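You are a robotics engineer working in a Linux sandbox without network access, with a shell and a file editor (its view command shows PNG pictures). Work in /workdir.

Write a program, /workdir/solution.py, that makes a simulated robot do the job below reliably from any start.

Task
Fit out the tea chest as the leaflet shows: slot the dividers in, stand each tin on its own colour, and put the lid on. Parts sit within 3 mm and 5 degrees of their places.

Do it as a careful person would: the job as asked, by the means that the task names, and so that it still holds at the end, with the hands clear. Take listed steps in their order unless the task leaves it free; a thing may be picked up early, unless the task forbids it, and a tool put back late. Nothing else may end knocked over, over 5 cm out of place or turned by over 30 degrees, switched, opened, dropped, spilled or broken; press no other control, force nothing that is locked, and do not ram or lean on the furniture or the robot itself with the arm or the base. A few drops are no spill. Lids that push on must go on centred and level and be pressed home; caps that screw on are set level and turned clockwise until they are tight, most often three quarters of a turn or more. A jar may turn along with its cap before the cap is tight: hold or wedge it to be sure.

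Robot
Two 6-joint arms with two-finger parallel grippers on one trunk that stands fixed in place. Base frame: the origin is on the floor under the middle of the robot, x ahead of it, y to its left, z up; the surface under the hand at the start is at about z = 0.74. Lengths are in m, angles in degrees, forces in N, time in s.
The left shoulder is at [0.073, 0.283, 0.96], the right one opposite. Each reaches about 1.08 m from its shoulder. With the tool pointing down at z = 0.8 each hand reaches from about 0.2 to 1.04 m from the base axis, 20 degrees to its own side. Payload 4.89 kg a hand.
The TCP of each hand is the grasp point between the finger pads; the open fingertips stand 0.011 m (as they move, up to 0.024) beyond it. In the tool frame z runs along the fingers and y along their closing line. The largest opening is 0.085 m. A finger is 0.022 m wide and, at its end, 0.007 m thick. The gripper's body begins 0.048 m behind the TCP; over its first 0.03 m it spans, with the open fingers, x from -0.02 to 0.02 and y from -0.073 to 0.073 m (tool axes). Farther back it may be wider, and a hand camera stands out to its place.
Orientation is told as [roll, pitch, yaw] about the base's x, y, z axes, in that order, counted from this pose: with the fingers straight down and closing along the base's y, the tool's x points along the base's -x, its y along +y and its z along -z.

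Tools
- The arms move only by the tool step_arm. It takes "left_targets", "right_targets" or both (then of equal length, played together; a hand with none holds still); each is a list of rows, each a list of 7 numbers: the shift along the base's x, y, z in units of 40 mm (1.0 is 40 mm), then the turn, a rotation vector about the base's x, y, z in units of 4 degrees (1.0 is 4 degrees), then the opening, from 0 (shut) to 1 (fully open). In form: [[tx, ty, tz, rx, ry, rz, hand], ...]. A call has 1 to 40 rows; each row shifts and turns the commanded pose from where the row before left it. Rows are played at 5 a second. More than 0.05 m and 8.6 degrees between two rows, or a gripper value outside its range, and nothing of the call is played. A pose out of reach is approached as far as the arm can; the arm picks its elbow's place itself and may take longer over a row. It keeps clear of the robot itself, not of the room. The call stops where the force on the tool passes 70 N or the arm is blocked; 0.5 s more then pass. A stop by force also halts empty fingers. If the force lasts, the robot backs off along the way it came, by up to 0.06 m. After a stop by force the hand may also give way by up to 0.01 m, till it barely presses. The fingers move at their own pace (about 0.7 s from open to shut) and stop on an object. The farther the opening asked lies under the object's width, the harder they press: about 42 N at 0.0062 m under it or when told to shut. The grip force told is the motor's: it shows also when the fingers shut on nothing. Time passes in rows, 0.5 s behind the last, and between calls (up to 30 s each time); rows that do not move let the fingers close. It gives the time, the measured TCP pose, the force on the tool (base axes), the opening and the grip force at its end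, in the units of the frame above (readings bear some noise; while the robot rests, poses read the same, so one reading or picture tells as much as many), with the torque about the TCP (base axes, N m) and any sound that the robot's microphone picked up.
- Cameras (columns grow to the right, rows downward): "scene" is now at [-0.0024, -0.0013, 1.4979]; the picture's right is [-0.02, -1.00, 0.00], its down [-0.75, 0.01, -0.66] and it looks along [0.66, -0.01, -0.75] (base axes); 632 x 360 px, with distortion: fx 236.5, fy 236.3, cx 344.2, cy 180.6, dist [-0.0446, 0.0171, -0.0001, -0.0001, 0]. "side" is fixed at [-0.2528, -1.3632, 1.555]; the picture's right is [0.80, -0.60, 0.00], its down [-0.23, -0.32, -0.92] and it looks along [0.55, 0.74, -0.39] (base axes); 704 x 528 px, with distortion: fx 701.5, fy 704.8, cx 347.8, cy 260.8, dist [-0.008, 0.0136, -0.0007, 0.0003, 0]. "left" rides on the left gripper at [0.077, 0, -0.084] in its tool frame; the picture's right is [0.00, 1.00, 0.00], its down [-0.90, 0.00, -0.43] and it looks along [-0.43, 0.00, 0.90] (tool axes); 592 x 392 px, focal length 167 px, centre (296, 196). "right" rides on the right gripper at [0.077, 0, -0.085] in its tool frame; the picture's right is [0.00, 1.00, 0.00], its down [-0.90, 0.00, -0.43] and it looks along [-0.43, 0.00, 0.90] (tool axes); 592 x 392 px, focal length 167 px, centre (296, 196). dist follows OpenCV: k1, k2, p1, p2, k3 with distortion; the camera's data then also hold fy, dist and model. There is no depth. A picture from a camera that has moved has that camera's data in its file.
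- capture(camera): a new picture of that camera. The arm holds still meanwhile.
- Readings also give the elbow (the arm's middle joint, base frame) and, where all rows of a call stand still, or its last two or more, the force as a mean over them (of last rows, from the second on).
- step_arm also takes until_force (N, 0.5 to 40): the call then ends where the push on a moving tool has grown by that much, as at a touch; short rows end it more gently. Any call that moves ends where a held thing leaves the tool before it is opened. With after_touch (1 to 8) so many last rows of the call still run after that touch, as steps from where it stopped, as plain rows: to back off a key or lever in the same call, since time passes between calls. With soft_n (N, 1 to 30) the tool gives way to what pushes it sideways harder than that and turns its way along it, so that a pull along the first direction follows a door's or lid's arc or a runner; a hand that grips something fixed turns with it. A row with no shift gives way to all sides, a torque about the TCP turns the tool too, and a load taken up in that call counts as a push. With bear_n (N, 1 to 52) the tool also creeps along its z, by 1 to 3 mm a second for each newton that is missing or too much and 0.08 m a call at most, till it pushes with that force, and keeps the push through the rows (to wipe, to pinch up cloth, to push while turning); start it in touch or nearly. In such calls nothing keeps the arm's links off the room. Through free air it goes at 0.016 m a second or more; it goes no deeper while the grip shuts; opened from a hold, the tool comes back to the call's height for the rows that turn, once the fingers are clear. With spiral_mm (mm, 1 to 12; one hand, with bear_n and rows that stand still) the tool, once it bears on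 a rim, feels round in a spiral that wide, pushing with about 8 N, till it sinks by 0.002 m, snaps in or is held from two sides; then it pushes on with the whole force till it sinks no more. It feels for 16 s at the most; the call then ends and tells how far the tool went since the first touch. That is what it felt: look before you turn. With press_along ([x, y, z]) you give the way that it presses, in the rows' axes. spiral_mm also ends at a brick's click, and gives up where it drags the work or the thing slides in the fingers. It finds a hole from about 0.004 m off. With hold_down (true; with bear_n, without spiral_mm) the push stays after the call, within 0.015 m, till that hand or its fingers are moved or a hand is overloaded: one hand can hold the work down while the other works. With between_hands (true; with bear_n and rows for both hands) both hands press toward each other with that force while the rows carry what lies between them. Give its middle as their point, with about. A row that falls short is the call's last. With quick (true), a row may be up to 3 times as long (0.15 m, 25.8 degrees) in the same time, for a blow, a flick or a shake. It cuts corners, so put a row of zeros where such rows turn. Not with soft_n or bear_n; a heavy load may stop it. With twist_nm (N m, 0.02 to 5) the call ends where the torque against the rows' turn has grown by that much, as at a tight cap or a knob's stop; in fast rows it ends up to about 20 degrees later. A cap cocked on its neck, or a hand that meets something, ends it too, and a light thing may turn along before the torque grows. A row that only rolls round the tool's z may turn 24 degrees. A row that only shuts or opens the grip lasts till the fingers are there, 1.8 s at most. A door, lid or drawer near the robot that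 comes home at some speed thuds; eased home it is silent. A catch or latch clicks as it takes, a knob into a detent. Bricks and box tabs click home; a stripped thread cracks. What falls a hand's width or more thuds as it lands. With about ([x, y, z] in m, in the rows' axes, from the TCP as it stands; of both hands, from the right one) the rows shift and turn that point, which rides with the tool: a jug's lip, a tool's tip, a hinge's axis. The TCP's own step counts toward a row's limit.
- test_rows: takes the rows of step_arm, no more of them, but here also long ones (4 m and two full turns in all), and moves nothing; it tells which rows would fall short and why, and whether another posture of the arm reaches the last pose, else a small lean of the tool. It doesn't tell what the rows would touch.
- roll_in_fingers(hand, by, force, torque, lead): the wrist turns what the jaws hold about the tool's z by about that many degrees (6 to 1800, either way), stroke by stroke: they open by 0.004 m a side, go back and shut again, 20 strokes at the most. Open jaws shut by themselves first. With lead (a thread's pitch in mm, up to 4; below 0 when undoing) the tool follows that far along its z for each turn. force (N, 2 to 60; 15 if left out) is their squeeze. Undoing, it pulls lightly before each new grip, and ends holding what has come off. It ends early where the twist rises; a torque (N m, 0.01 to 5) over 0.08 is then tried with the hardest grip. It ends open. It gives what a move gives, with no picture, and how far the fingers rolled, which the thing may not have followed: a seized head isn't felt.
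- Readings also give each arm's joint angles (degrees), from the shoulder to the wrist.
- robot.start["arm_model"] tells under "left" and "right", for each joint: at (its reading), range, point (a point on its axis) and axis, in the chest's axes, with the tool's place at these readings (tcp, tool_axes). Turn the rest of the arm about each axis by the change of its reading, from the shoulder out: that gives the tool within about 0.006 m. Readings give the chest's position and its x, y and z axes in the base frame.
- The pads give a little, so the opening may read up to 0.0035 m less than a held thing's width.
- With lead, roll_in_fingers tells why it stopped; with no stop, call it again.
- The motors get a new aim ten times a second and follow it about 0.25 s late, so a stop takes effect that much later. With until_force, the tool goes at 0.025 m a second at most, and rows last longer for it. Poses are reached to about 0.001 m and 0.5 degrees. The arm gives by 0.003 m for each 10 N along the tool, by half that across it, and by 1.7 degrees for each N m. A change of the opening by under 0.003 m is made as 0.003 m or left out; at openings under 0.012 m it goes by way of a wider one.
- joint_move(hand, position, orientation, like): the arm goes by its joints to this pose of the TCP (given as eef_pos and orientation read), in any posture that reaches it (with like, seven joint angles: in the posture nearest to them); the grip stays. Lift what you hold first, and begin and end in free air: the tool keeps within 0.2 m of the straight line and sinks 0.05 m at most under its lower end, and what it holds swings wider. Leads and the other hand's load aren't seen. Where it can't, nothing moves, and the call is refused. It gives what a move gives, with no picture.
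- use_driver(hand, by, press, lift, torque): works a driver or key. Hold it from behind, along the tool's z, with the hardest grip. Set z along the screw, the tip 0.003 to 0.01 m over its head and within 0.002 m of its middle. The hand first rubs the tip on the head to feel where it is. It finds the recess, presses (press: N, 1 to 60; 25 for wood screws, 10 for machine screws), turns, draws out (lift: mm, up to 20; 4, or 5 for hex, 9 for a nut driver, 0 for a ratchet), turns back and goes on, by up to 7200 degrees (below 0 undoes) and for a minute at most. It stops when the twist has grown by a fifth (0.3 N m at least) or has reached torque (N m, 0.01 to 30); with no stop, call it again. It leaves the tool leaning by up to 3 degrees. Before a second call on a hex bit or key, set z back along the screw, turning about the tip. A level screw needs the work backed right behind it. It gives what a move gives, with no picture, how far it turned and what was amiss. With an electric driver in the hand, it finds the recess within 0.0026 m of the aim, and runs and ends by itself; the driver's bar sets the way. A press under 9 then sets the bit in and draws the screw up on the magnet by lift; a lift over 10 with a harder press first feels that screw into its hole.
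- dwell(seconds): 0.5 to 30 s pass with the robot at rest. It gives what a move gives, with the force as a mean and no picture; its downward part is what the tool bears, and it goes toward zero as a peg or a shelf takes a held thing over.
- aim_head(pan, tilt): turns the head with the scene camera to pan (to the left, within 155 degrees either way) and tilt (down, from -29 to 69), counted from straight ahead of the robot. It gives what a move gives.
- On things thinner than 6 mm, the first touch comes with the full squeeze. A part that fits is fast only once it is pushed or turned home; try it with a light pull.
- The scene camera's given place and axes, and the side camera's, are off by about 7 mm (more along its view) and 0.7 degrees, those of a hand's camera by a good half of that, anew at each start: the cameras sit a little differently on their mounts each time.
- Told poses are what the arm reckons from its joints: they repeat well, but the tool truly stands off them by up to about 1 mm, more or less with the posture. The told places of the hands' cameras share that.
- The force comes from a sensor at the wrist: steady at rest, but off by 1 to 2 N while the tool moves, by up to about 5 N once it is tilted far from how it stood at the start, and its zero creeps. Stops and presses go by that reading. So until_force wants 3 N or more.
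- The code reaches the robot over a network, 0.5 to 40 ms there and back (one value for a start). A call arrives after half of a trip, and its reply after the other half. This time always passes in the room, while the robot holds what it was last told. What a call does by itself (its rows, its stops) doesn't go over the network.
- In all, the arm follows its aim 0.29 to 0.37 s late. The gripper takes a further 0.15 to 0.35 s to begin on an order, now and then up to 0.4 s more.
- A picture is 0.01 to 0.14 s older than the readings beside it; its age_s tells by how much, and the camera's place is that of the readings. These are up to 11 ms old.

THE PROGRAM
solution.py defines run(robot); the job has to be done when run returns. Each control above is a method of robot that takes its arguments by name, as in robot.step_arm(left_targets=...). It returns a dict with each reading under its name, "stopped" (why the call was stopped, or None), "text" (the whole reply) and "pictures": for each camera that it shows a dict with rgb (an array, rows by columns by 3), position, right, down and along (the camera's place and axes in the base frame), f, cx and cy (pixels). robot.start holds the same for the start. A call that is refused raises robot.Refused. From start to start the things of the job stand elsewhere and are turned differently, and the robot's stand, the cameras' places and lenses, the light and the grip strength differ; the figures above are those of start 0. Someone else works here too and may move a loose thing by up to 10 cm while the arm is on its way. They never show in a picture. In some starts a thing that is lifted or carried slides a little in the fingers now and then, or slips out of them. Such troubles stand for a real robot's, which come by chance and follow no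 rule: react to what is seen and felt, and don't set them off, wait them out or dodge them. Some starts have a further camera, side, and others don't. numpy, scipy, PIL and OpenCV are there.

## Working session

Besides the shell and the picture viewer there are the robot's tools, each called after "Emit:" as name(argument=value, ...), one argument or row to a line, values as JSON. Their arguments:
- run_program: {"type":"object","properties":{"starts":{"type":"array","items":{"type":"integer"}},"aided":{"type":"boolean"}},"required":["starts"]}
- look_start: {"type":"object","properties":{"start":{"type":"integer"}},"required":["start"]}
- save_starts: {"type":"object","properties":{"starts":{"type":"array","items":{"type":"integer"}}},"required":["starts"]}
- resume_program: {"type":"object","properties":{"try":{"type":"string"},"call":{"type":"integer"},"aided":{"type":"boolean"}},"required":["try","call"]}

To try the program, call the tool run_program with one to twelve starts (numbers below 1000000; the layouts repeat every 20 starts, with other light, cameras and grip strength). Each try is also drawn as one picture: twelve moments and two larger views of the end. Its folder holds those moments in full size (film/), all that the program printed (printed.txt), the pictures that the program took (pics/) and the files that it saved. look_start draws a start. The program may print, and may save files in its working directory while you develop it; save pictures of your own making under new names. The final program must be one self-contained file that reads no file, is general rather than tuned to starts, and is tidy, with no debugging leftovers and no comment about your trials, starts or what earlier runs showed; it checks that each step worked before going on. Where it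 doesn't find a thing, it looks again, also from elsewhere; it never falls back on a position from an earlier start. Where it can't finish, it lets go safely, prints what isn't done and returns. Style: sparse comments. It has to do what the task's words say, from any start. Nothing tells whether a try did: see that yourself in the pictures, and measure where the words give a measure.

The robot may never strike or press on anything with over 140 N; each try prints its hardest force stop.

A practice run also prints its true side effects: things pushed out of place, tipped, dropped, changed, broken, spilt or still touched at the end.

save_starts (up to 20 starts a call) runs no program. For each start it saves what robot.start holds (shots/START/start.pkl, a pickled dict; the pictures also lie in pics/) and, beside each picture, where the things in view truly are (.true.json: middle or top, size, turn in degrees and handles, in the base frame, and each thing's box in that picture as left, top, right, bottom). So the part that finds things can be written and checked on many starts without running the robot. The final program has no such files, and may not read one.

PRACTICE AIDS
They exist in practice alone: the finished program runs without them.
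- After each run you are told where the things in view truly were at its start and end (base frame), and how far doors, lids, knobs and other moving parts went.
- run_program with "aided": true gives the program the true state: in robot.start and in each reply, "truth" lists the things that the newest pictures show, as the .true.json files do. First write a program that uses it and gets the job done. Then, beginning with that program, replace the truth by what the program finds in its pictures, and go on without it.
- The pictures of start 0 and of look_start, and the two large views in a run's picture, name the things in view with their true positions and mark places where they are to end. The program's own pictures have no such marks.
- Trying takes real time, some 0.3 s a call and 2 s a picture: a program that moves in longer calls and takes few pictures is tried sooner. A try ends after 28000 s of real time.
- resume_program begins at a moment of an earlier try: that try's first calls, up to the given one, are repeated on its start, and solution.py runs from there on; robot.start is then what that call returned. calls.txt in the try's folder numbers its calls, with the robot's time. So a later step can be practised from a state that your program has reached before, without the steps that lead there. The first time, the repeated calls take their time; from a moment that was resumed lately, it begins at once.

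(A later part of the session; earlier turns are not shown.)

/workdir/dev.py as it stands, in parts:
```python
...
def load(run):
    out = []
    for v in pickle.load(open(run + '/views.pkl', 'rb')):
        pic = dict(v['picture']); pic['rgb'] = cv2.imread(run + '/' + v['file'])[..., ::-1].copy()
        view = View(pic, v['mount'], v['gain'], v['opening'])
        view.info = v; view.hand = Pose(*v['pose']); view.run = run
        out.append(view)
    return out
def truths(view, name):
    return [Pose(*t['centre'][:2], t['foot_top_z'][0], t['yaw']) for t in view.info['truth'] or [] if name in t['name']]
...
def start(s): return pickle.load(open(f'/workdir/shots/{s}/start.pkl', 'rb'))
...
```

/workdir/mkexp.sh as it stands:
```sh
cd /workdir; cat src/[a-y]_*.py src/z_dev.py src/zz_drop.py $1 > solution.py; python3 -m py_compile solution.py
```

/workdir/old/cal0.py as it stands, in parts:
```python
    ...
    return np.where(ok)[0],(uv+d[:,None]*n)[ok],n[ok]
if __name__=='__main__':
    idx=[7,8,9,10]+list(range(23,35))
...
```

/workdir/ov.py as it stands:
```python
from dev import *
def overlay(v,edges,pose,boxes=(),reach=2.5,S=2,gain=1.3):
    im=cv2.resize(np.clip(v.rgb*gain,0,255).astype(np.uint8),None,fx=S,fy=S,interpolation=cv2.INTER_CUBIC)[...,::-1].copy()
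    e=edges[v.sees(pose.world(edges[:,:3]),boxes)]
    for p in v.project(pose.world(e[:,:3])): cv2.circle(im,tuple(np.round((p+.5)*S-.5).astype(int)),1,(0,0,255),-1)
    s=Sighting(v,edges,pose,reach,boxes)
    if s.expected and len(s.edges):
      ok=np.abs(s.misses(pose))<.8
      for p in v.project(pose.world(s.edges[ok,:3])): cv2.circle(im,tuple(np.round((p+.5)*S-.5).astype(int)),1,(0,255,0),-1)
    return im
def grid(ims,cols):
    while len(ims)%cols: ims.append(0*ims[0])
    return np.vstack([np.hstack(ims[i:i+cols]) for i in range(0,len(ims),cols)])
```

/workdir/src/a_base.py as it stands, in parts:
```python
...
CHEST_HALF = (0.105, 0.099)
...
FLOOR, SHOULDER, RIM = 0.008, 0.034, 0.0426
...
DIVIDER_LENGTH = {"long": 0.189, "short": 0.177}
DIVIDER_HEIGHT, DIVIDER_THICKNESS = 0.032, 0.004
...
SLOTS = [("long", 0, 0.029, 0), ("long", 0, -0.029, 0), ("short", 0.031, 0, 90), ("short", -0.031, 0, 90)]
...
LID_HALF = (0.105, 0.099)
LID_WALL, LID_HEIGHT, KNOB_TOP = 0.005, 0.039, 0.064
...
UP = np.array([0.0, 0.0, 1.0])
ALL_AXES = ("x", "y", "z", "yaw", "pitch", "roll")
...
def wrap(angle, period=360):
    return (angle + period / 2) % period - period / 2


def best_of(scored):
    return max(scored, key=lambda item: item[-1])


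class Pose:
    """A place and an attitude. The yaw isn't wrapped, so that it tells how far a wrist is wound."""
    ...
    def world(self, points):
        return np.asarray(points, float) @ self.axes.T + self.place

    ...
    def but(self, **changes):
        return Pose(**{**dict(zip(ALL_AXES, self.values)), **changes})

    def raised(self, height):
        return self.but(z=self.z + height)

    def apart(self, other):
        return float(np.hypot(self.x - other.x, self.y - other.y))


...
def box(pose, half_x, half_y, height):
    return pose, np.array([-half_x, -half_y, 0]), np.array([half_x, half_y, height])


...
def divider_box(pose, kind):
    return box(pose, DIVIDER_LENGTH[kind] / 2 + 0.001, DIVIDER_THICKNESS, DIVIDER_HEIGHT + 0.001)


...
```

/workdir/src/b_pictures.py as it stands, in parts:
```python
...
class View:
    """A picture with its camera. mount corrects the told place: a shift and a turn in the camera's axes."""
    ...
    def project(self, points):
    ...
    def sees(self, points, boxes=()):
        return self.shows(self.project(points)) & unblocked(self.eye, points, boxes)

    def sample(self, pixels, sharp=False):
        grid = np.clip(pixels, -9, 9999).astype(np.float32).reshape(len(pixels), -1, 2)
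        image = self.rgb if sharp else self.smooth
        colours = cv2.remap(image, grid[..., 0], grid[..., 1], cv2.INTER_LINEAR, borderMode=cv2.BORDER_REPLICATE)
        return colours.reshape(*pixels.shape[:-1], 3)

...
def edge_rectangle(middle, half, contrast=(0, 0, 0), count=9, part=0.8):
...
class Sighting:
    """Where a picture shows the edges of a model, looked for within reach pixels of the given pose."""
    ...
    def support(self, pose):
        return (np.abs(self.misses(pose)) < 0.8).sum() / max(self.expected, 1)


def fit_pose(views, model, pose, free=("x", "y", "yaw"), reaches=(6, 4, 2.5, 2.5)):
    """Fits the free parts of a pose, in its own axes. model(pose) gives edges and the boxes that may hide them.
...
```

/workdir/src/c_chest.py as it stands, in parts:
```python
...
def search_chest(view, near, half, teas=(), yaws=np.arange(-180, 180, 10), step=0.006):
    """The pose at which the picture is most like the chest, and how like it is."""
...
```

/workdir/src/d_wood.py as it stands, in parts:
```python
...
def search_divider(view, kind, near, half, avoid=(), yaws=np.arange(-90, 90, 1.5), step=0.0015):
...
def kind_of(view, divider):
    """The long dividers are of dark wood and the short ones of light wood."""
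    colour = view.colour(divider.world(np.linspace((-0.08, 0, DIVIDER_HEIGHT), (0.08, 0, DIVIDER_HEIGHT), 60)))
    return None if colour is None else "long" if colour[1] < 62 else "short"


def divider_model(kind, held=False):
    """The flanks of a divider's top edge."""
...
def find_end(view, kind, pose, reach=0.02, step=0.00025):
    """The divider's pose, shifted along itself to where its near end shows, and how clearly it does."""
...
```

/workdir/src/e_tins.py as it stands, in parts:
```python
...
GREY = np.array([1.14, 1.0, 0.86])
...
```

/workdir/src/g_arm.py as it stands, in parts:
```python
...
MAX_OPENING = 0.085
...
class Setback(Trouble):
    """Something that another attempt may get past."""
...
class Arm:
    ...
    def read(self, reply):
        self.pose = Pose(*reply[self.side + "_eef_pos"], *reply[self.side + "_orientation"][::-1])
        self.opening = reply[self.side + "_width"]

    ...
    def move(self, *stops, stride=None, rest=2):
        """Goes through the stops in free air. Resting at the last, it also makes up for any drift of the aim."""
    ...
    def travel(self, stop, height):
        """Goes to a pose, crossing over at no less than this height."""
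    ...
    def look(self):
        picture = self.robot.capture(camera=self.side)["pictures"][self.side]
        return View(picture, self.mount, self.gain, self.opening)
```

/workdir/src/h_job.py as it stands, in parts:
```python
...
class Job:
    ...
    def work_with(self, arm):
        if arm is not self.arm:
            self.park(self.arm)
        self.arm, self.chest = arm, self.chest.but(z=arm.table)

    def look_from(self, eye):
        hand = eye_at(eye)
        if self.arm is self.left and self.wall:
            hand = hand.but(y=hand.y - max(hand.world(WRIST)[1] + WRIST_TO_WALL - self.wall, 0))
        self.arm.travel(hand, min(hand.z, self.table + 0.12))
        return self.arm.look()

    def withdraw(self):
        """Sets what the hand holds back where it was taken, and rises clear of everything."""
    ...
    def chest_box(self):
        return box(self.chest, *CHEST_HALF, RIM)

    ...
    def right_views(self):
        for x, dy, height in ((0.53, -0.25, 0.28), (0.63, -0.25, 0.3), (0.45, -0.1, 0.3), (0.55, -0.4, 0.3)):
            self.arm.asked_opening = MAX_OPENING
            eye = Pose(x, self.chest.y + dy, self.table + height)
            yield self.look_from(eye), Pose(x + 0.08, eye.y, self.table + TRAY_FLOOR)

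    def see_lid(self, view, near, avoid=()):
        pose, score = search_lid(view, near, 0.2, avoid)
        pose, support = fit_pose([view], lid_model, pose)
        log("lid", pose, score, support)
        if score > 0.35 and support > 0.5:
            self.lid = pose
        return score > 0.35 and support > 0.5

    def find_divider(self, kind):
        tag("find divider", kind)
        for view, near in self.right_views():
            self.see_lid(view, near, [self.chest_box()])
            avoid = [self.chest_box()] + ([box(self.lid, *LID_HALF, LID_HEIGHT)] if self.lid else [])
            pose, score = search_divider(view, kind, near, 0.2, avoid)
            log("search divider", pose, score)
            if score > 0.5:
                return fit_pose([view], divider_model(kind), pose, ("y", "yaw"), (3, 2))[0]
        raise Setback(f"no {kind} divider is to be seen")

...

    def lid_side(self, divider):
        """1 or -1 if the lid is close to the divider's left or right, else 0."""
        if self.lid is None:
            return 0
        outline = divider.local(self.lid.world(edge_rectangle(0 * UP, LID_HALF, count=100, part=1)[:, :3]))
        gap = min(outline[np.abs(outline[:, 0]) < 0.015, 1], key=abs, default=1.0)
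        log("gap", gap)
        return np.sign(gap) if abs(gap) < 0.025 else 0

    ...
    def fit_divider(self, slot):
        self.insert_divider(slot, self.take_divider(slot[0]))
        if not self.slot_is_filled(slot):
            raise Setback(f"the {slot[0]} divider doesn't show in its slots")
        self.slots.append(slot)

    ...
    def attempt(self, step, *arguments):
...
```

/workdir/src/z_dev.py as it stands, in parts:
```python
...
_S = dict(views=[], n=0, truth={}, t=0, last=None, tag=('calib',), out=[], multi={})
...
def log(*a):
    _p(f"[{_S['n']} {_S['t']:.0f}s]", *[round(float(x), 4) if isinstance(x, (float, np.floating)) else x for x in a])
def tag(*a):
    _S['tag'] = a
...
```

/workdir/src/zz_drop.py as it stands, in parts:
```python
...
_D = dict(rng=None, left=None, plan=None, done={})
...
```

View /workdir/v/m.png

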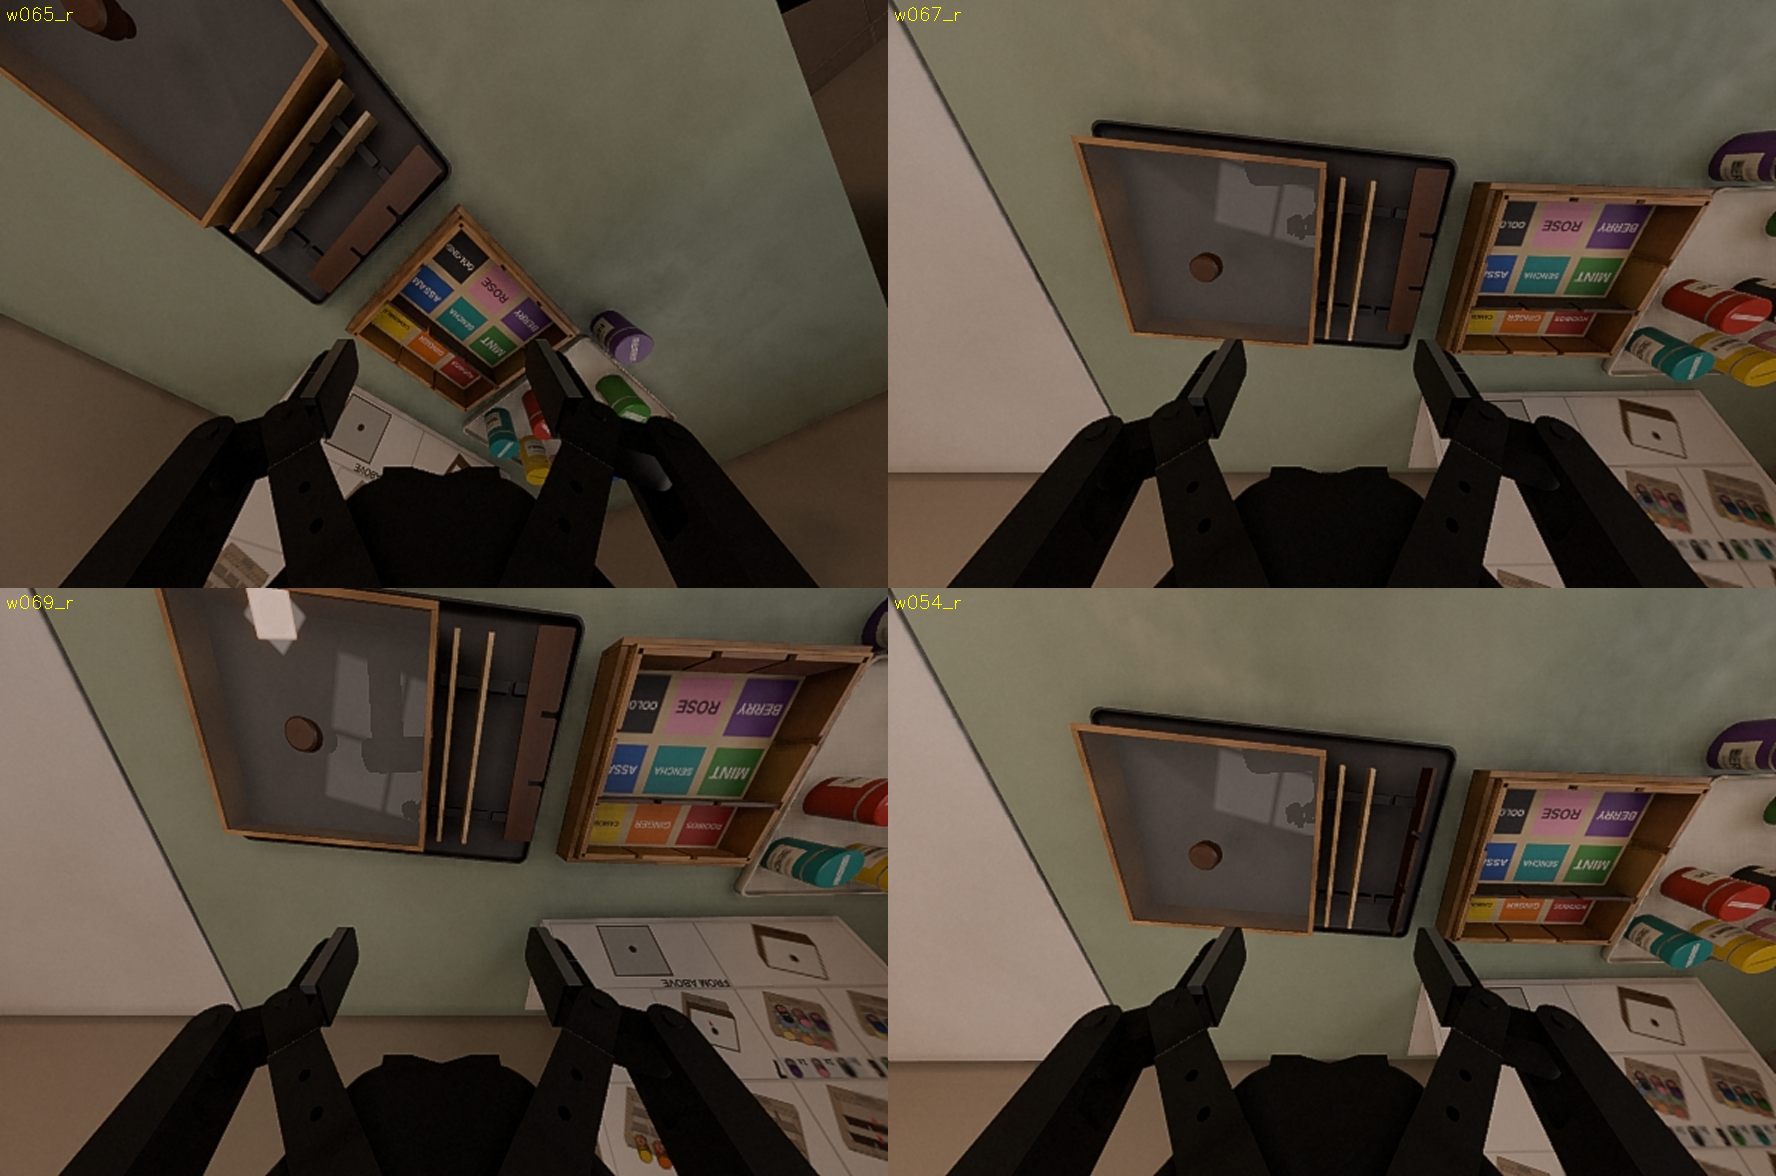

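```bash
cd /workdir && cat > t32.py <<'E'
from dev import *
ims=[]
for s in range(8):
    vs=[v for v in load(f'runs/022_start{s}') if v.info['tag'][0]=='dropped']
    if not vs: continue
    print(s,[(t['name'][:5],t['centre'],t['yaw'],t['tilt'],t['foot_top_z']) for t in vs[1].info['truth'] if 'divider' in t['name'] and t['tilt']>2])
    ims.append(np.clip(vs[1].rgb[:260,100:492]*1.3,0,255).astype(np.uint8)[...,::-1])
from ov import grid
cv2.imwrite('v/m.png',cv2.resize(grid(ims,3),None,fx=1.6,fy=1.6,interpolation=cv2.INTER_CUBIC))
E
python3 t32.py
```

```text
0 [('long ', [0.671, -0.2, 0.766], -1.0, 7, [0.744, 0.788])]
1 [('long ', [0.693, -0.099, 0.76], -11.0, 8, [0.744, 0.776]), ('long ', [0.69, -0.116, 0.76], -11.0, 70, [0.752, 0.767])]
2 [('long ', [0.663, -0.125, 0.742], -3.0, 90, [0.74, 0.744])]
3 [('long ', [0.563, -0.04, 0.777], 72.0, 68, [0.748, 0.807])]
4 [('long ', [0.57, -0.109, 0.784], 47.0, 87, [0.775, 0.793])]
5 [('long ', [0.704, -0.009, 0.78], -50.0, 73, [0.748, 0.813])]
6 [('long ', [0.659, -0.201, 0.756], 3.0, 90, [0.754, 0.758])]
7 [('long ', [0.715, -0.073, 0.76], -2.0, 4, [0.744, 0.776]), ('long ', [0.71, -0.002, 0.765], 60.0, 75, [0.74, 0.79])]
```

View /workdir/v/m.png

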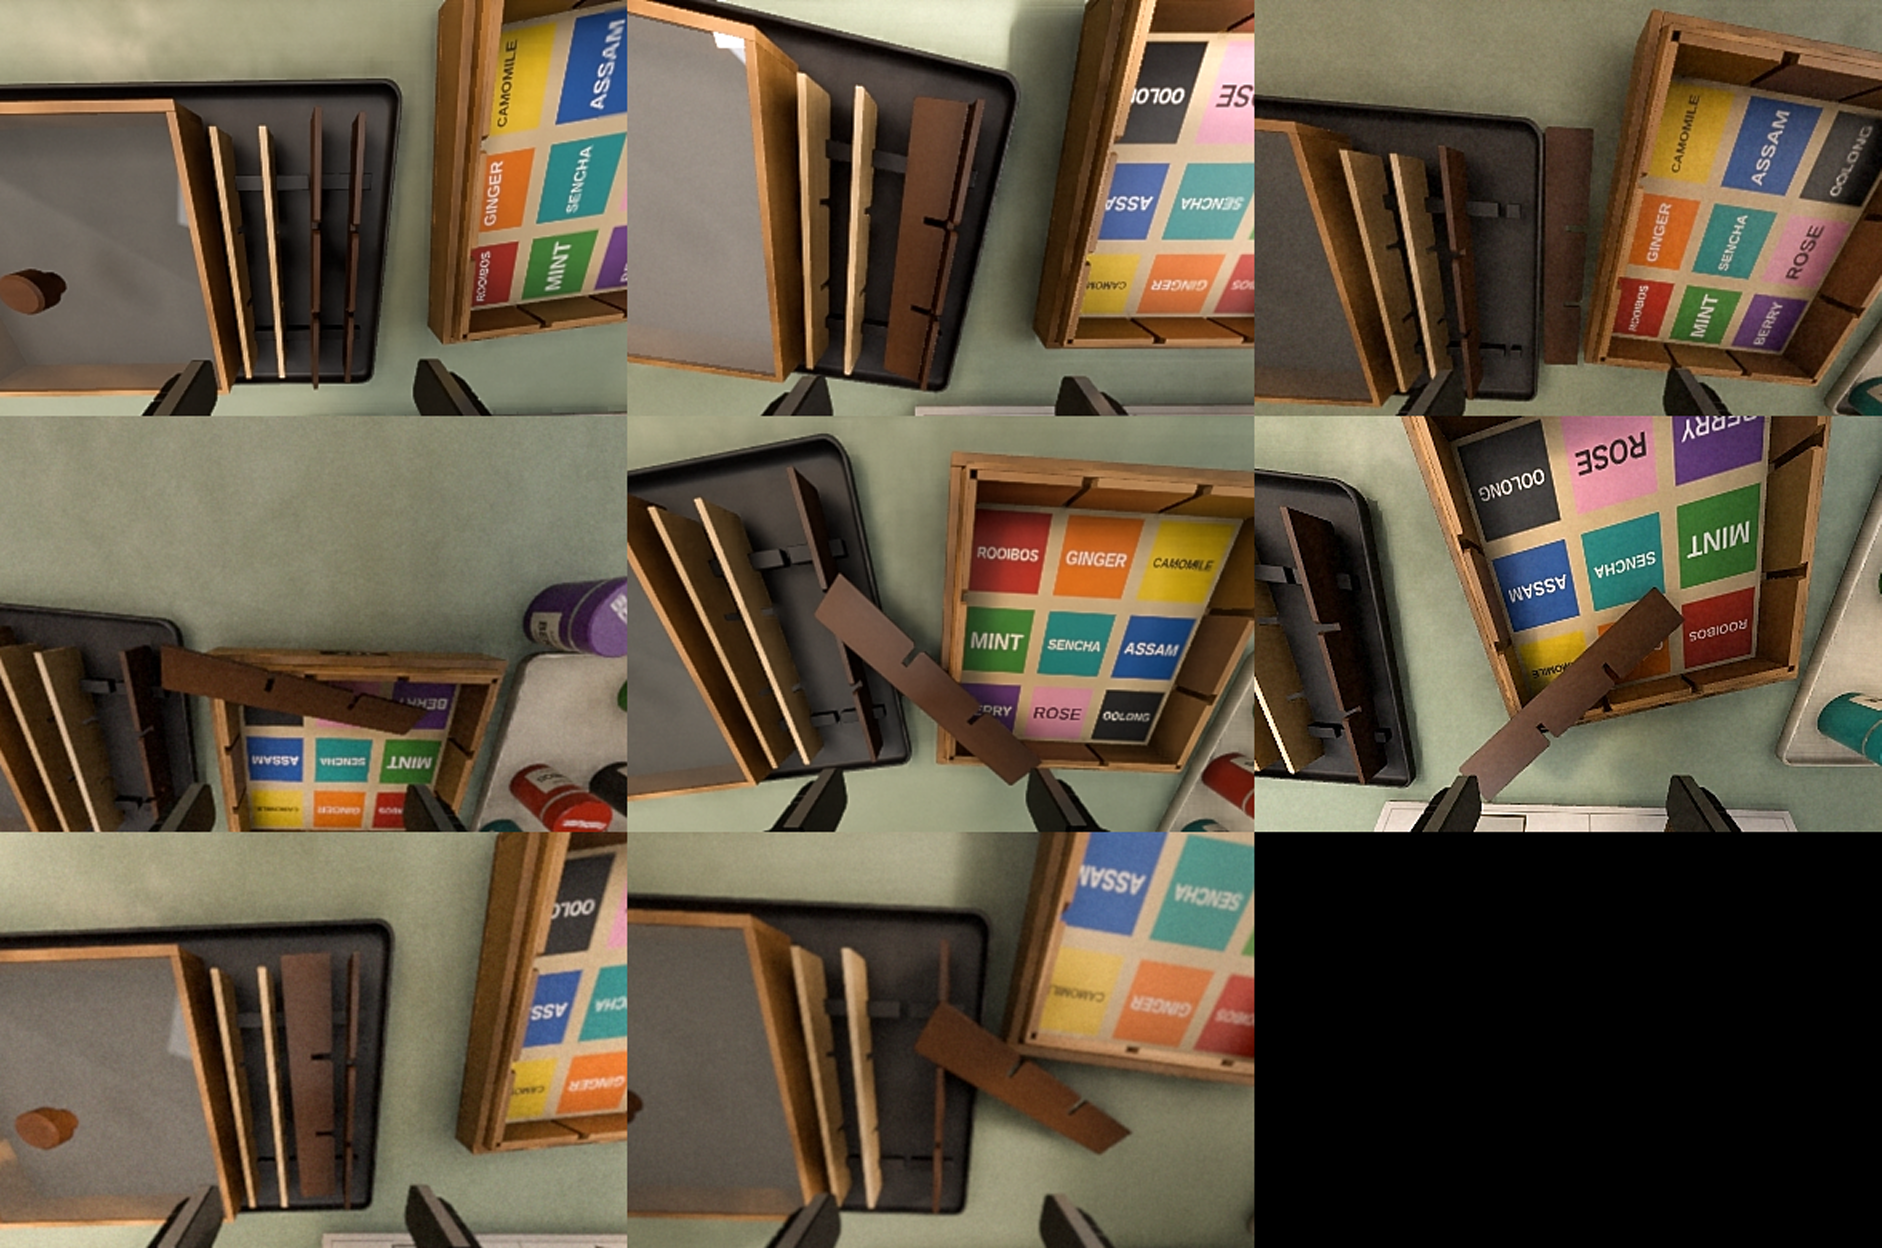

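```bash
cd /workdir && python3 -c "
from dev import *
s=start(0)
for side in ('left','right'):
    m=s['arm_model'][side]
    print(side, type(m))
    print(json.dumps(m,default=lambda a:np.round(a,3).tolist())[:1400])
"
cat > t33.py <<'E'
from dev import *
from ov import *
def face_edges(kind):
    return edge_rectangle(0*UP,(DIVIDER_LENGTH[kind]/2,DIVIDER_HEIGHT/2),count=24,part=0.9)
def true_face(vs,t):
    kind=t['name'].split()[0]; L=DIVIDER_LENGTH[kind]; out=[]
    E=face_edges(kind); E[:,2]=.002
    h=t['foot_top_z'][1]-t['foot_top_z'][0]; c=np.cos(np.radians(t['tilt']))
    p0=np.degrees(np.arcsin(np.clip((h-abs(c)*.032-.004*np.sqrt(1-c*c))/L,0,1)))
    r0=np.degrees(np.arcsin(np.clip(abs(c)/np.cos(np.radians(p0)),-1,1)))
    for p in (p0,-p0):
        for r in (r0,-r0):
            pose,sup=fit_pose(vs,lambda q:(E,()),Pose(*t['centre'],t['yaw'],p,r),ALL_AXES,(4,2.5,2.5))
            out.append((pose,np.mean([Sighting(v,E,pose,2.5).support(pose) for v in vs])))
    return best_of(out)
if __name__=='__main__':
  for s in range(1,8):
    vs=[v for v in load(f'runs/022_start{s}') if v.info['tag'][0]=='dropped']
    t=max([t for t in vs[1].info['truth'] if 'divider' in t['name']],key=lambda t:t['tilt'])
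    pose,sup=true_face(vs,t)
    print(s,t['centre'],t['yaw'],t['tilt'],pose,round(sup,2))
    x,y=np.meshgrid(np.linspace(-.085,.085,30),(-.01,0,.01)); pts=pose.world(np.c_[x.ravel(),y.ravel(),0*x.ravel()+.002])
    for v in vs:
        ok=v.sees(pts); c=v.sample(v.project(pts[ok]))
        hsv=cv2.cvtColor(np.float32([c/GREY]),cv2.COLOR_RGB2HSV)[0]; hsv[:,0]=wrap(hsv[:,0])
        print('    ',np.median(c,0).round(),*[np.percentile(hsv[:,k],(10,50,90)).round(2) for k in range(3)])
E
python3 t33.py
```

```text
left <class 'dict'>
{"at": [-5.37, 14.27, 0.0, 96.61, 110.92, 89.98, -5.34], "range": [[-170.0, 170.0], [-95.0, 112.0], [0.0, 0.0], [2.0, 164.0], [-66.0, 273.0], [-170.0, 170.0], [-175.0, 175.0]], "point": [[0.06, 0.42, 0.0], [0.0729, 0.2826, 0.0], [0.0729, 0.2826, 0.0], [0.165, 0.4228, 0.4119], [0.5296, 0.4571, 0.2722], [0.5415, 0.3306, 0.2722], [0.6411, 0.34, 0.1722]], "axis": [[0.0, 0.0, -1.0], [-0.0935, 0.9956, 0.0], [0.0, 0.0, 0.0], [-0.0935, 0.9956, 0.0], [0.0935, -0.9956, 0.0], [0.9956, 0.0935, 0.0007], [-0.0007, 0.0003, 1.0]], "slides": [false, false, false, false, false, false, false], "tcp": [0.6412, 0.3399, 0.0302], "tool_axes": [[-1.0, -0.0005, -0.0007], [-0.0005, 1.0, -0.0003], [0.0007, -0.0003, -1.0]]}
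right <class 'dict'>
{"at": [8.47, 16.96, 0.0, 93.49, 110.36, 89.98, 8.47], "range": [[-170.0, 170.0], [-95.0, 112.0], [0.0, 0.0], [2.0, 164.0], [-66.0, 273.0], [-170.0, 170.0], [-175.0, 175.0]], "point": [[0.06, -0.42, 0.0], [0.0397, -0.2835, 0.0], [0.0397, -0.2835, 0.0], [0.1816, -0.3948, 0.4065], [0.5449, -0.3407, 0.2695], [0.5262, -0.2151, 0.2695], [0.625, -0.2004, 0.1694]], "axis": [[0.0, 0.0, 1.0], [-0.1472, 0.9891, 0.0], [0.0, 0.0, 0.0], [-0.1472, 0.9891, 0.0], [0.1472, -0.9891, 0.0], [-0.9891, -0.1472, 0.0016], [-0.0017, 0.0, -1.0]], "slides": [false, false, false, false, false, false, false], "tcp": [0.6247, -0.2004, 0.0273], "tool_axes": [[-1.0, 0.0, 0.0017], [0.0, 1.0, 0.0], [-0.0017, 0.0, -1.0]]}
1 [0.69, -0.116, 0.76] -11.0 70 <690.4 -115.9 759.5 | -10.4 0.3 21.0> 0.9
     [55. 33. 19.] [16.75 21.48 24.99] [0.31 0.47 0.57] [35.89 48.25 60.01]
     [64. 37. 20.] [21.65 24.33 26.19] [0.4  0.56 0.63] [45.6  56.38 69.16]
     [61. 34. 16.] [24.71 26.48 27.7 ] [0.59 0.65 0.69] [44.56 53.29 58.97]
     [60. 34. 17.] [23.74 25.72 27.17] [0.55 0.61 0.67] [42.31 52.42 57.09]
     [71. 46. 34.] [16.35 20.03 22.36] [0.3  0.36 0.46] [53.45 62.08 69.64]
2 [0.663, -0.125, 0.742] -3.0 90 <663.6 -125.5 741.1 | -2.8 -0.0 -1.0> 0.75
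     [43. 27. 18.] [18.32 23.64 27.62] [0.3  0.44 0.61] [25.78 37.78 51.23]
     [47. 30. 21.] [17.23 22.14 25.57] [0.34 0.41 0.51] [32.54 41.26 48.17]
     [57. 40. 30.] [14.45 20.43 26.08] [0.23 0.33 0.41] [41.06 49.83 56.58]
     [64. 46. 35.] [15.02 19.69 25.1 ] [0.22 0.28 0.37] [46.89 56.54 62.24]
     [54. 36. 26.] [15.3  21.5  25.42] [0.27 0.36 0.49] [36.1  47.75 54.66]
3 [0.563, -0.04, 0.777] 72.0 68 <562.3 -39.7 777.3 | 72.8 13.2 18.3> 0.81
     [46. 26. 12.] [23.8  26.89 28.78] [0.58 0.63 0.69] [33.94 40.15 44.  ]
     [49. 27. 12.] [24.05 26.57 28.57] [0.61 0.64 0.69] [33.29 43.18 52.19]
     [63. 36. 19.] [24.01 26.45 28.15] [0.56 0.61 0.66] [43.13 55.2  62.18]
     [58. 35. 18.] [22.71 25.34 28.21] [0.5  0.56 0.62] [38.13 50.69 64.21]
     [58. 34. 18.] [23.6  25.99 27.94] [0.54 0.59 0.65] [39.53 51.23 60.3 ]
4 [0.57, -0.109, 0.784] 47.0 87 <569.7 -108.7 783.0 | 47.5 -3.5 2.8> 0.91
     [59. 39. 27.] [15.79 21.66 23.98] [0.25 0.38 0.44] [45.71 52.12 64.09]
     [65. 41. 27.] [11.61 20.06 23.95] [0.18 0.4  0.48] [43.76 57.18 79.43]
     [77. 52. 37.] [18.14 21.1  23.05] [0.29 0.36 0.4 ] [55.89 67.11 71.78]
     [76. 54. 43.] [13.59 19.76 23.65] [0.2  0.28 0.33] [50.02 66.35 78.69]
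     [77. 55. 42.] [12.09 17.68 21.9 ] [0.17 0.29 0.39] [48.46 67.68 82.29]
5 [0.704, -0.009, 0.78] -50.0 73 <704.0 -9.4 779.2 | -50.2 -16.4 18.1> 0.93
     [45. 29. 19.] [20.29 23.58 26.83] [0.36 0.45 0.52] [32.26 39.6  44.35]
     [65. 42. 28.] [11.1  22.35 26.82] [0.16 0.43 0.61] [43.19 56.63 79.4 ]
     [90. 63. 51.] [13.93 20.63 25.34] [0.17 0.25 0.5 ] [55.89 78.56 92.26]
     [56. 34. 22.] [21.4  25.05 28.41] [0.26 0.48 0.75] [30.28 49.53 79.59]
     [61. 36. 18.] [22.48 26.15 27.98] [0.39 0.6  0.66] [40.92 53.55 64.71]
6 [0.659, -0.201, 0.756] 3.0 90 <658.8 -201.8 756.1 | 2.7 0.1 -1.0> 0.93
     [66. 45. 32.] [16.22 20.23 24.37] [0.29 0.35 0.43] [43.51 58.09 72.17]
     [67. 45. 31.] [14.29 20.03 23.67] [0.25 0.37 0.47] [46.51 58.76 68.41]
     [88. 63. 51.] [10.46 16.89 22.13] [0.16 0.25 0.35] [61.49 77.57 85.78]
     [80. 58. 46.] [11.56 16.66 20.7 ] [0.2  0.24 0.28] [52.86 69.83 77.48]
     [71. 48. 35.] [16.04 19.51 22.31] [0.3  0.34 0.41] [49.94 62.56 68.36]
7 [0.71, -0.002, 0.765] 60.0 75 <708.7 -2.2 764.0 | 59.7 12.1 13.3> 0.9
     [84. 49. 27.] [23.96 25.77 27.28] [0.52 0.59 0.63] [64.08 73.7  85.23]
     [64. 36. 18.] [24.8  26.45 27.74] [0.58 0.64 0.66] [47.73 55.94 65.45]
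     [73. 41. 21.] [24.86 26.21 27.83] [0.59 0.62 0.66] [53.88 63.87 75.52]
     [71. 41. 22.] [23.83 25.59 27.43] [0.56 0.61 0.64] [52.24 62.3  73.45]
     [69. 43. 24.] [21.77 24.96 26.76] [0.4  0.56 0.61] [52.43 60.21 68.35]
```

```bash
cd /workdir && grep -h "search divider" runs/018_*/log.txt runs/023_*/log.txt | awk '{print $NF}' | sort -n | tr '\n' ' ' | cut -c1-900; echo; grep -h "\] divider <" runs/018_*/log.txt runs/023_*/log.txt | awk '{print $(NF-1) "/" $NF}' | sort -t/ -k2 -n | head -12 | tr '\n' ' '; grep -h "\] wall" runs/018_*/log.txt runs/023_*/log.txt | awk '{print $(NF-1) "/" $NF}' | tr '\n' ' '; grep -B6 "SETBACK" runs/023_start45/log.txt | cut -c1-200
cat > t34.py <<'E'
from dev import *
import time
for run in sorted(glob.glob('runs/023_*')+glob.glob('runs/018_*')):
    out=[]
    for v in load(run):
        if v.info['tag'][0]!='find divider': continue
        kind=v.info['tag'][1]; chest=truths(v,'tea chest'); lid=truths(v,'lid')
        if not chest or not lid: continue
        avoid=[box(chest[0],*CHEST_HALF,RIM),box(lid[0],*LID_HALF,LID_HEIGHT)]
        near=Pose(v.eye[0]+.08,v.eye[1],.744); ts=truths(v,kind+' divider'); r=[]
        for k in range(2):
            t0=time.time(); p,sc=search_divider(v,kind,near,.2,avoid); dt=time.time()-t0
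            avoid.append(divider_box(p,kind)); d=min([p.apart(t) for t in ts]+[9])
            r.append('%.2f%s'%(sc,'' if d<.02 else '!'))
        out.append(kind[0]+':'+'/'.join(r))
        if len(out)>=4: break
    print(run,*out,round(dt,1))
E
python3 t34.py
```

```text
0.2512 0.2542 0.256 0.257 0.2914 0.2948 0.2993 0.3009 0.307 0.3094 0.3133 0.3187 0.321 0.3283 0.3449 0.3452 0.6097 0.6234 0.639 0.7008 0.7236 0.7287 0.7291 0.7491 0.7596 0.7678 0.7759 0.7903 0.7948 0.799 0.8008 0.8009 0.8052 0.8057 0.8074 0.809 0.8115 0.8118 0.8129 0.8132 0.8192 0.8193 0.8262 0.8352 0.836 0.838 0.8402 0.8405 0.8421 0.843 0.8531 0.8541 0.8542 0.8575 0.8581 0.8587 0.8663 0.8806 0.9032 0.9079 0.9206 0.9252 0.9255 0.9269 0.9302 0.9326 0.9329 0.9343 0.9361 0.9369 0.937 0.9373 0.9401 0.9408 0.9412 0.9441 0.9452 0.9474 0.9489 0.9508 0.9548 0.9549 0.955 0.958 0.9583 0.9646 0.9653 0.9686 0.9701 0.9712 0.9741 

0.7937/0.0544 0.8295/0.1043 0.9375/0.1071 0.863/0.1079 0.9385/0.1144 0.8523/0.1146 0.7812/0.1211 0.8659/0.124 0.8295/0.1275 0.9659/0.1388 0.9062/0.14 0.8846/0.1464 0.632/0.127 0.584/0.1281 0.584/0.1182 0.584/0.1265 0.581/0.1254 0.581/0.1287 0.584/0.1429 0.683/0.138 0.581/0.1347 0.581/0.1289 0.584/0.118 0.584/0.1262 0.581/0.1117 0.68/0.1401 0.632/0.133 0.584/0.1212 0.683/0.1332 0.683/0.1508    28 r 3r [0.607, -0.2218, 0.9355] [-0.1, -0.3, 0.0] w 0.0851 0.1 F [-0.1, 0.6, 0.0] [-0.09, -0.02, 0.01] ERR 0.0 0.2 -0.9 0.0 -0.3 -0.1
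   29 r 3r [0.6069, -0.2216, 0.9364] [-0.1, -0.3, 0.0] w 0.0851 0.1 F [-0.2, 0.3, 0.2] [-0.06, -0.01, 0.02] ERR -0.1 0.4 0.0 0.0 -0.3 -0.1
[30 60s] lid <670.4 -381.7 744.4 | -95.8 0.0 0.0> 0.6981 0.8495
[30 60s] search divider <689.5 -177.0 744.4 | -6.0 0.0 0.0> 0.8008
   31 r 9r [0.6894, -0.177, 0.8194] [-0.1, 0.1, -5.8] w 0.0136 0.1 F [0.0, 0.4, 0.1] [-0.07, 0.0, 0.02] ERR -0.1 0.1 0.0 -0.1 0.1 -0.1
[32 66s] divider <690.9 -177.0 744.4 | -5.8 0.0 0.0> 0.7937 0.0544
[32 66s] SETBACK the long divider isn't where it was seen
runs/018_start34 l:0.87/0.85 l:0.86/0.17! s:0.96/0.83 s:0.83/0.29! 2.2
runs/018_start35 l:0.85/0.83 l:0.77/0.23! s:0.97/0.95 s:0.97/0.35! 2.3
runs/018_start36 l:0.84/0.84 l:0.85/0.24! s:0.97/0.93 s:0.95/0.67! 2.4
runs/018_start37 l:0.84/0.80 l:0.82/0.15! s:0.95/0.92 s:0.94/0.38! 2.1
runs/018_start38 l:0.80/0.74 l:0.74/0.26! s:0.94/0.91 s:0.97/0.42! 2.2
runs/018_start39 l:0.86/0.84 l:0.85/0.28! s:0.97/0.95 s:0.91/0.65! 2.7
runs/018_start40 l:0.77/0.56 l:0.58/0.37! s:0.94/0.39! s:0.94/0.45! 2.6
runs/018_start41 l:0.86/0.82 l:0.84/0.16! s:0.96/0.93 s:0.96/0.24! 2.8
runs/023_start42 l:0.80/0.77 l:0.82/0.20! s:0.94/0.91 s:0.93/0.36! 2.3
runs/023_start43 l:0.84/0.83 l:0.84/0.22! l:0.31/0.24! l:0.33/0.27! 2.2
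runs/023_start44 l:0.81/0.81 l:0.84/0.23! s:0.96/0.95 s:0.96/0.52! 2.4
runs/023_start45 l:0.81/0.77 l:0.81/0.79 l:0.84/0.19! s:0.96/0.92 2.2
runs/023_start46 l:0.81/0.79 l:0.78/0.12! s:0.97/0.95 s:0.95/0.39! 2.3
runs/023_start47 l:0.81/0.80 l:0.77/0.21! s:0.95/0.89 s:0.94/0.23! 2.3
runs/023_start48 l:0.81/0.80 l:0.82/0.24! s:0.97/0.94 s:0.93/0.79! 2.5
runs/023_start49 l:0.58/0.54 l:0.71/0.29! s:0.77/0.73 s:0.73/0.36! 2.4
runs/023_start50 l:0.82/0.82 l:0.82/0.17! s:0.93/0.93 s:0.88/0.22! 2.5
runs/023_start51 l:0.86/0.82 l:0.82/0.16! s:0.96/0.94 s:0.92/0.35! 2.4
```

```bash
cd /workdir && python3 - <<'E'
import re
p='src/h_job.py'; s=open(p).read()
old=s[s.index("    def find_divider(self, kind):"):s.index("    def lid_side(self, divider):")]
new='''    def lid_boxes(self):
        return [box(self.lid, *LID_HALF, LID_HEIGHT)] if self.lid else []

    def to_fit(self, kind):
        return sum(slot[0] == kind for slot in SLOTS if slot not in self.slots)

    def find_divider(self, kind):
        """The standing divider of this kind that is nearest to the chest."""
        tag("find divider", kind)
        for view, near in self.right_views():
            self.see_lid(view, near, [self.chest_box()])
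            avoid, found, least = [self.chest_box()] + self.lid_boxes(), [], 0.45
            for _ in range(self.to_fit(kind)):
                pose, score = search_divider(view, kind, near, 0.2, avoid + [divider_box(other, kind) for other in found])
                log("search divider", pose, score)
                if score > least:
                    found.append(fit_pose([view], divider_model(kind), pose, ("y", "yaw"), (3, 2))[0])
                    least = 0.85 * score
            if found:
                return min(found, key=self.chest.apart)
        raise Setback(f"no {kind} divider is to be seen")

    def measure_divider(self, kind, divider):
        """Looks at a standing divider from close above."""
        self.arm.asked_opening = 0.014
        for _ in range(3):
            self.arm.travel(divider.raised(0.075), self.table + 0.11)
            view = self.arm.look()
            divider, support = fit_pose([view], divider_model(kind), divider, ("y", "yaw"))
            shifted, clearness = find_end(view, kind, divider)
            log("divider", shifted, support, clearness)
            if support < 0.45 or clearness < 0.025 or kind_of(view, divider) != kind:
                break
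            divider = shifted if clearness > 0.06 or shifted.apart(divider) < 0.005 else divider
            if divider.apart(self.arm.pose) < 0.012:
                return divider
        raise Setback(f"the {kind} divider isn't where it was seen")

'''
s=s.replace(old,new); open(p,'w').write(s)
E
cat > exp_div.py <<'E'
SEED = 2
_D['early'] = (6, 15)
_D['plan'] = lambda key: key[1] in _D['slots']
def _exp(self):
    self.chest = search_chest(View(self.robot.start["pictures"]["scene"]), Pose(0.62, 0, self.table), 0.3)[0]
    self.left.move(self.left.aim.but(y=min(self.left.aim.y, 0.3)), rest=0)
    self.work_with(self.right)
    self.attempt(self.calibrate)
    _D['slots'] = SLOTS[_D['rng'].choice([0, 1, 2, 2, 2, 3, 3]):]
    def divs(): return [t for t in _S['last'] if 'divider' in t['name']]
    for slot in SLOTS:
        for k in range(5):
            _D['key'] = ('fit_divider', slot, k)
            try: self.fit_divider(slot); break
            except Slip:
                near = Pose(*(self.arm.pose.place + self.arm.taken_at.place) / 2)
                self.withdraw(); self.arm.asked_opening = MAX_OPENING
                tag('x'); self.look_from(Pose(.56,self.chest.y-.15,self.table+.3))
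                off=[t for t in divs() if (t['tilt']>2 or abs(t['centre'][2]-.76)>.002) and not(t['tilt']<2 and abs(t['centre'][2]-.764)<.002)]
                log('NOTE outcome',slot[0],[(t['name'][:5],t['centre'],t['yaw'],t['tilt'],t['foot_top_z']) for t in off])
                if off:
                    tag('dropped',slot[0],near.values,self.chest.values,self.lid.values,list(self.slots),self.arm.taken_at.values)
                    for dx,dy,yaw in ((-.06,-.09,0),(0,.09,-90),(-.07,.02,0),(0,-.06,90)):
                        self.look_from(Pose(near.x+dx,near.y+dy,self.table+.24,yaw))
                    if max(t['tilt'] for t in off) > 20: return
            except Setback as e: log('SETBACK', e); self.withdraw()
        else:
            _D['key']=None; self.attempt(lambda: self.fit_divider(slot))
Job.run = _exp
E
sh mkexp.sh exp_div.py
```

```text
(no output)
```

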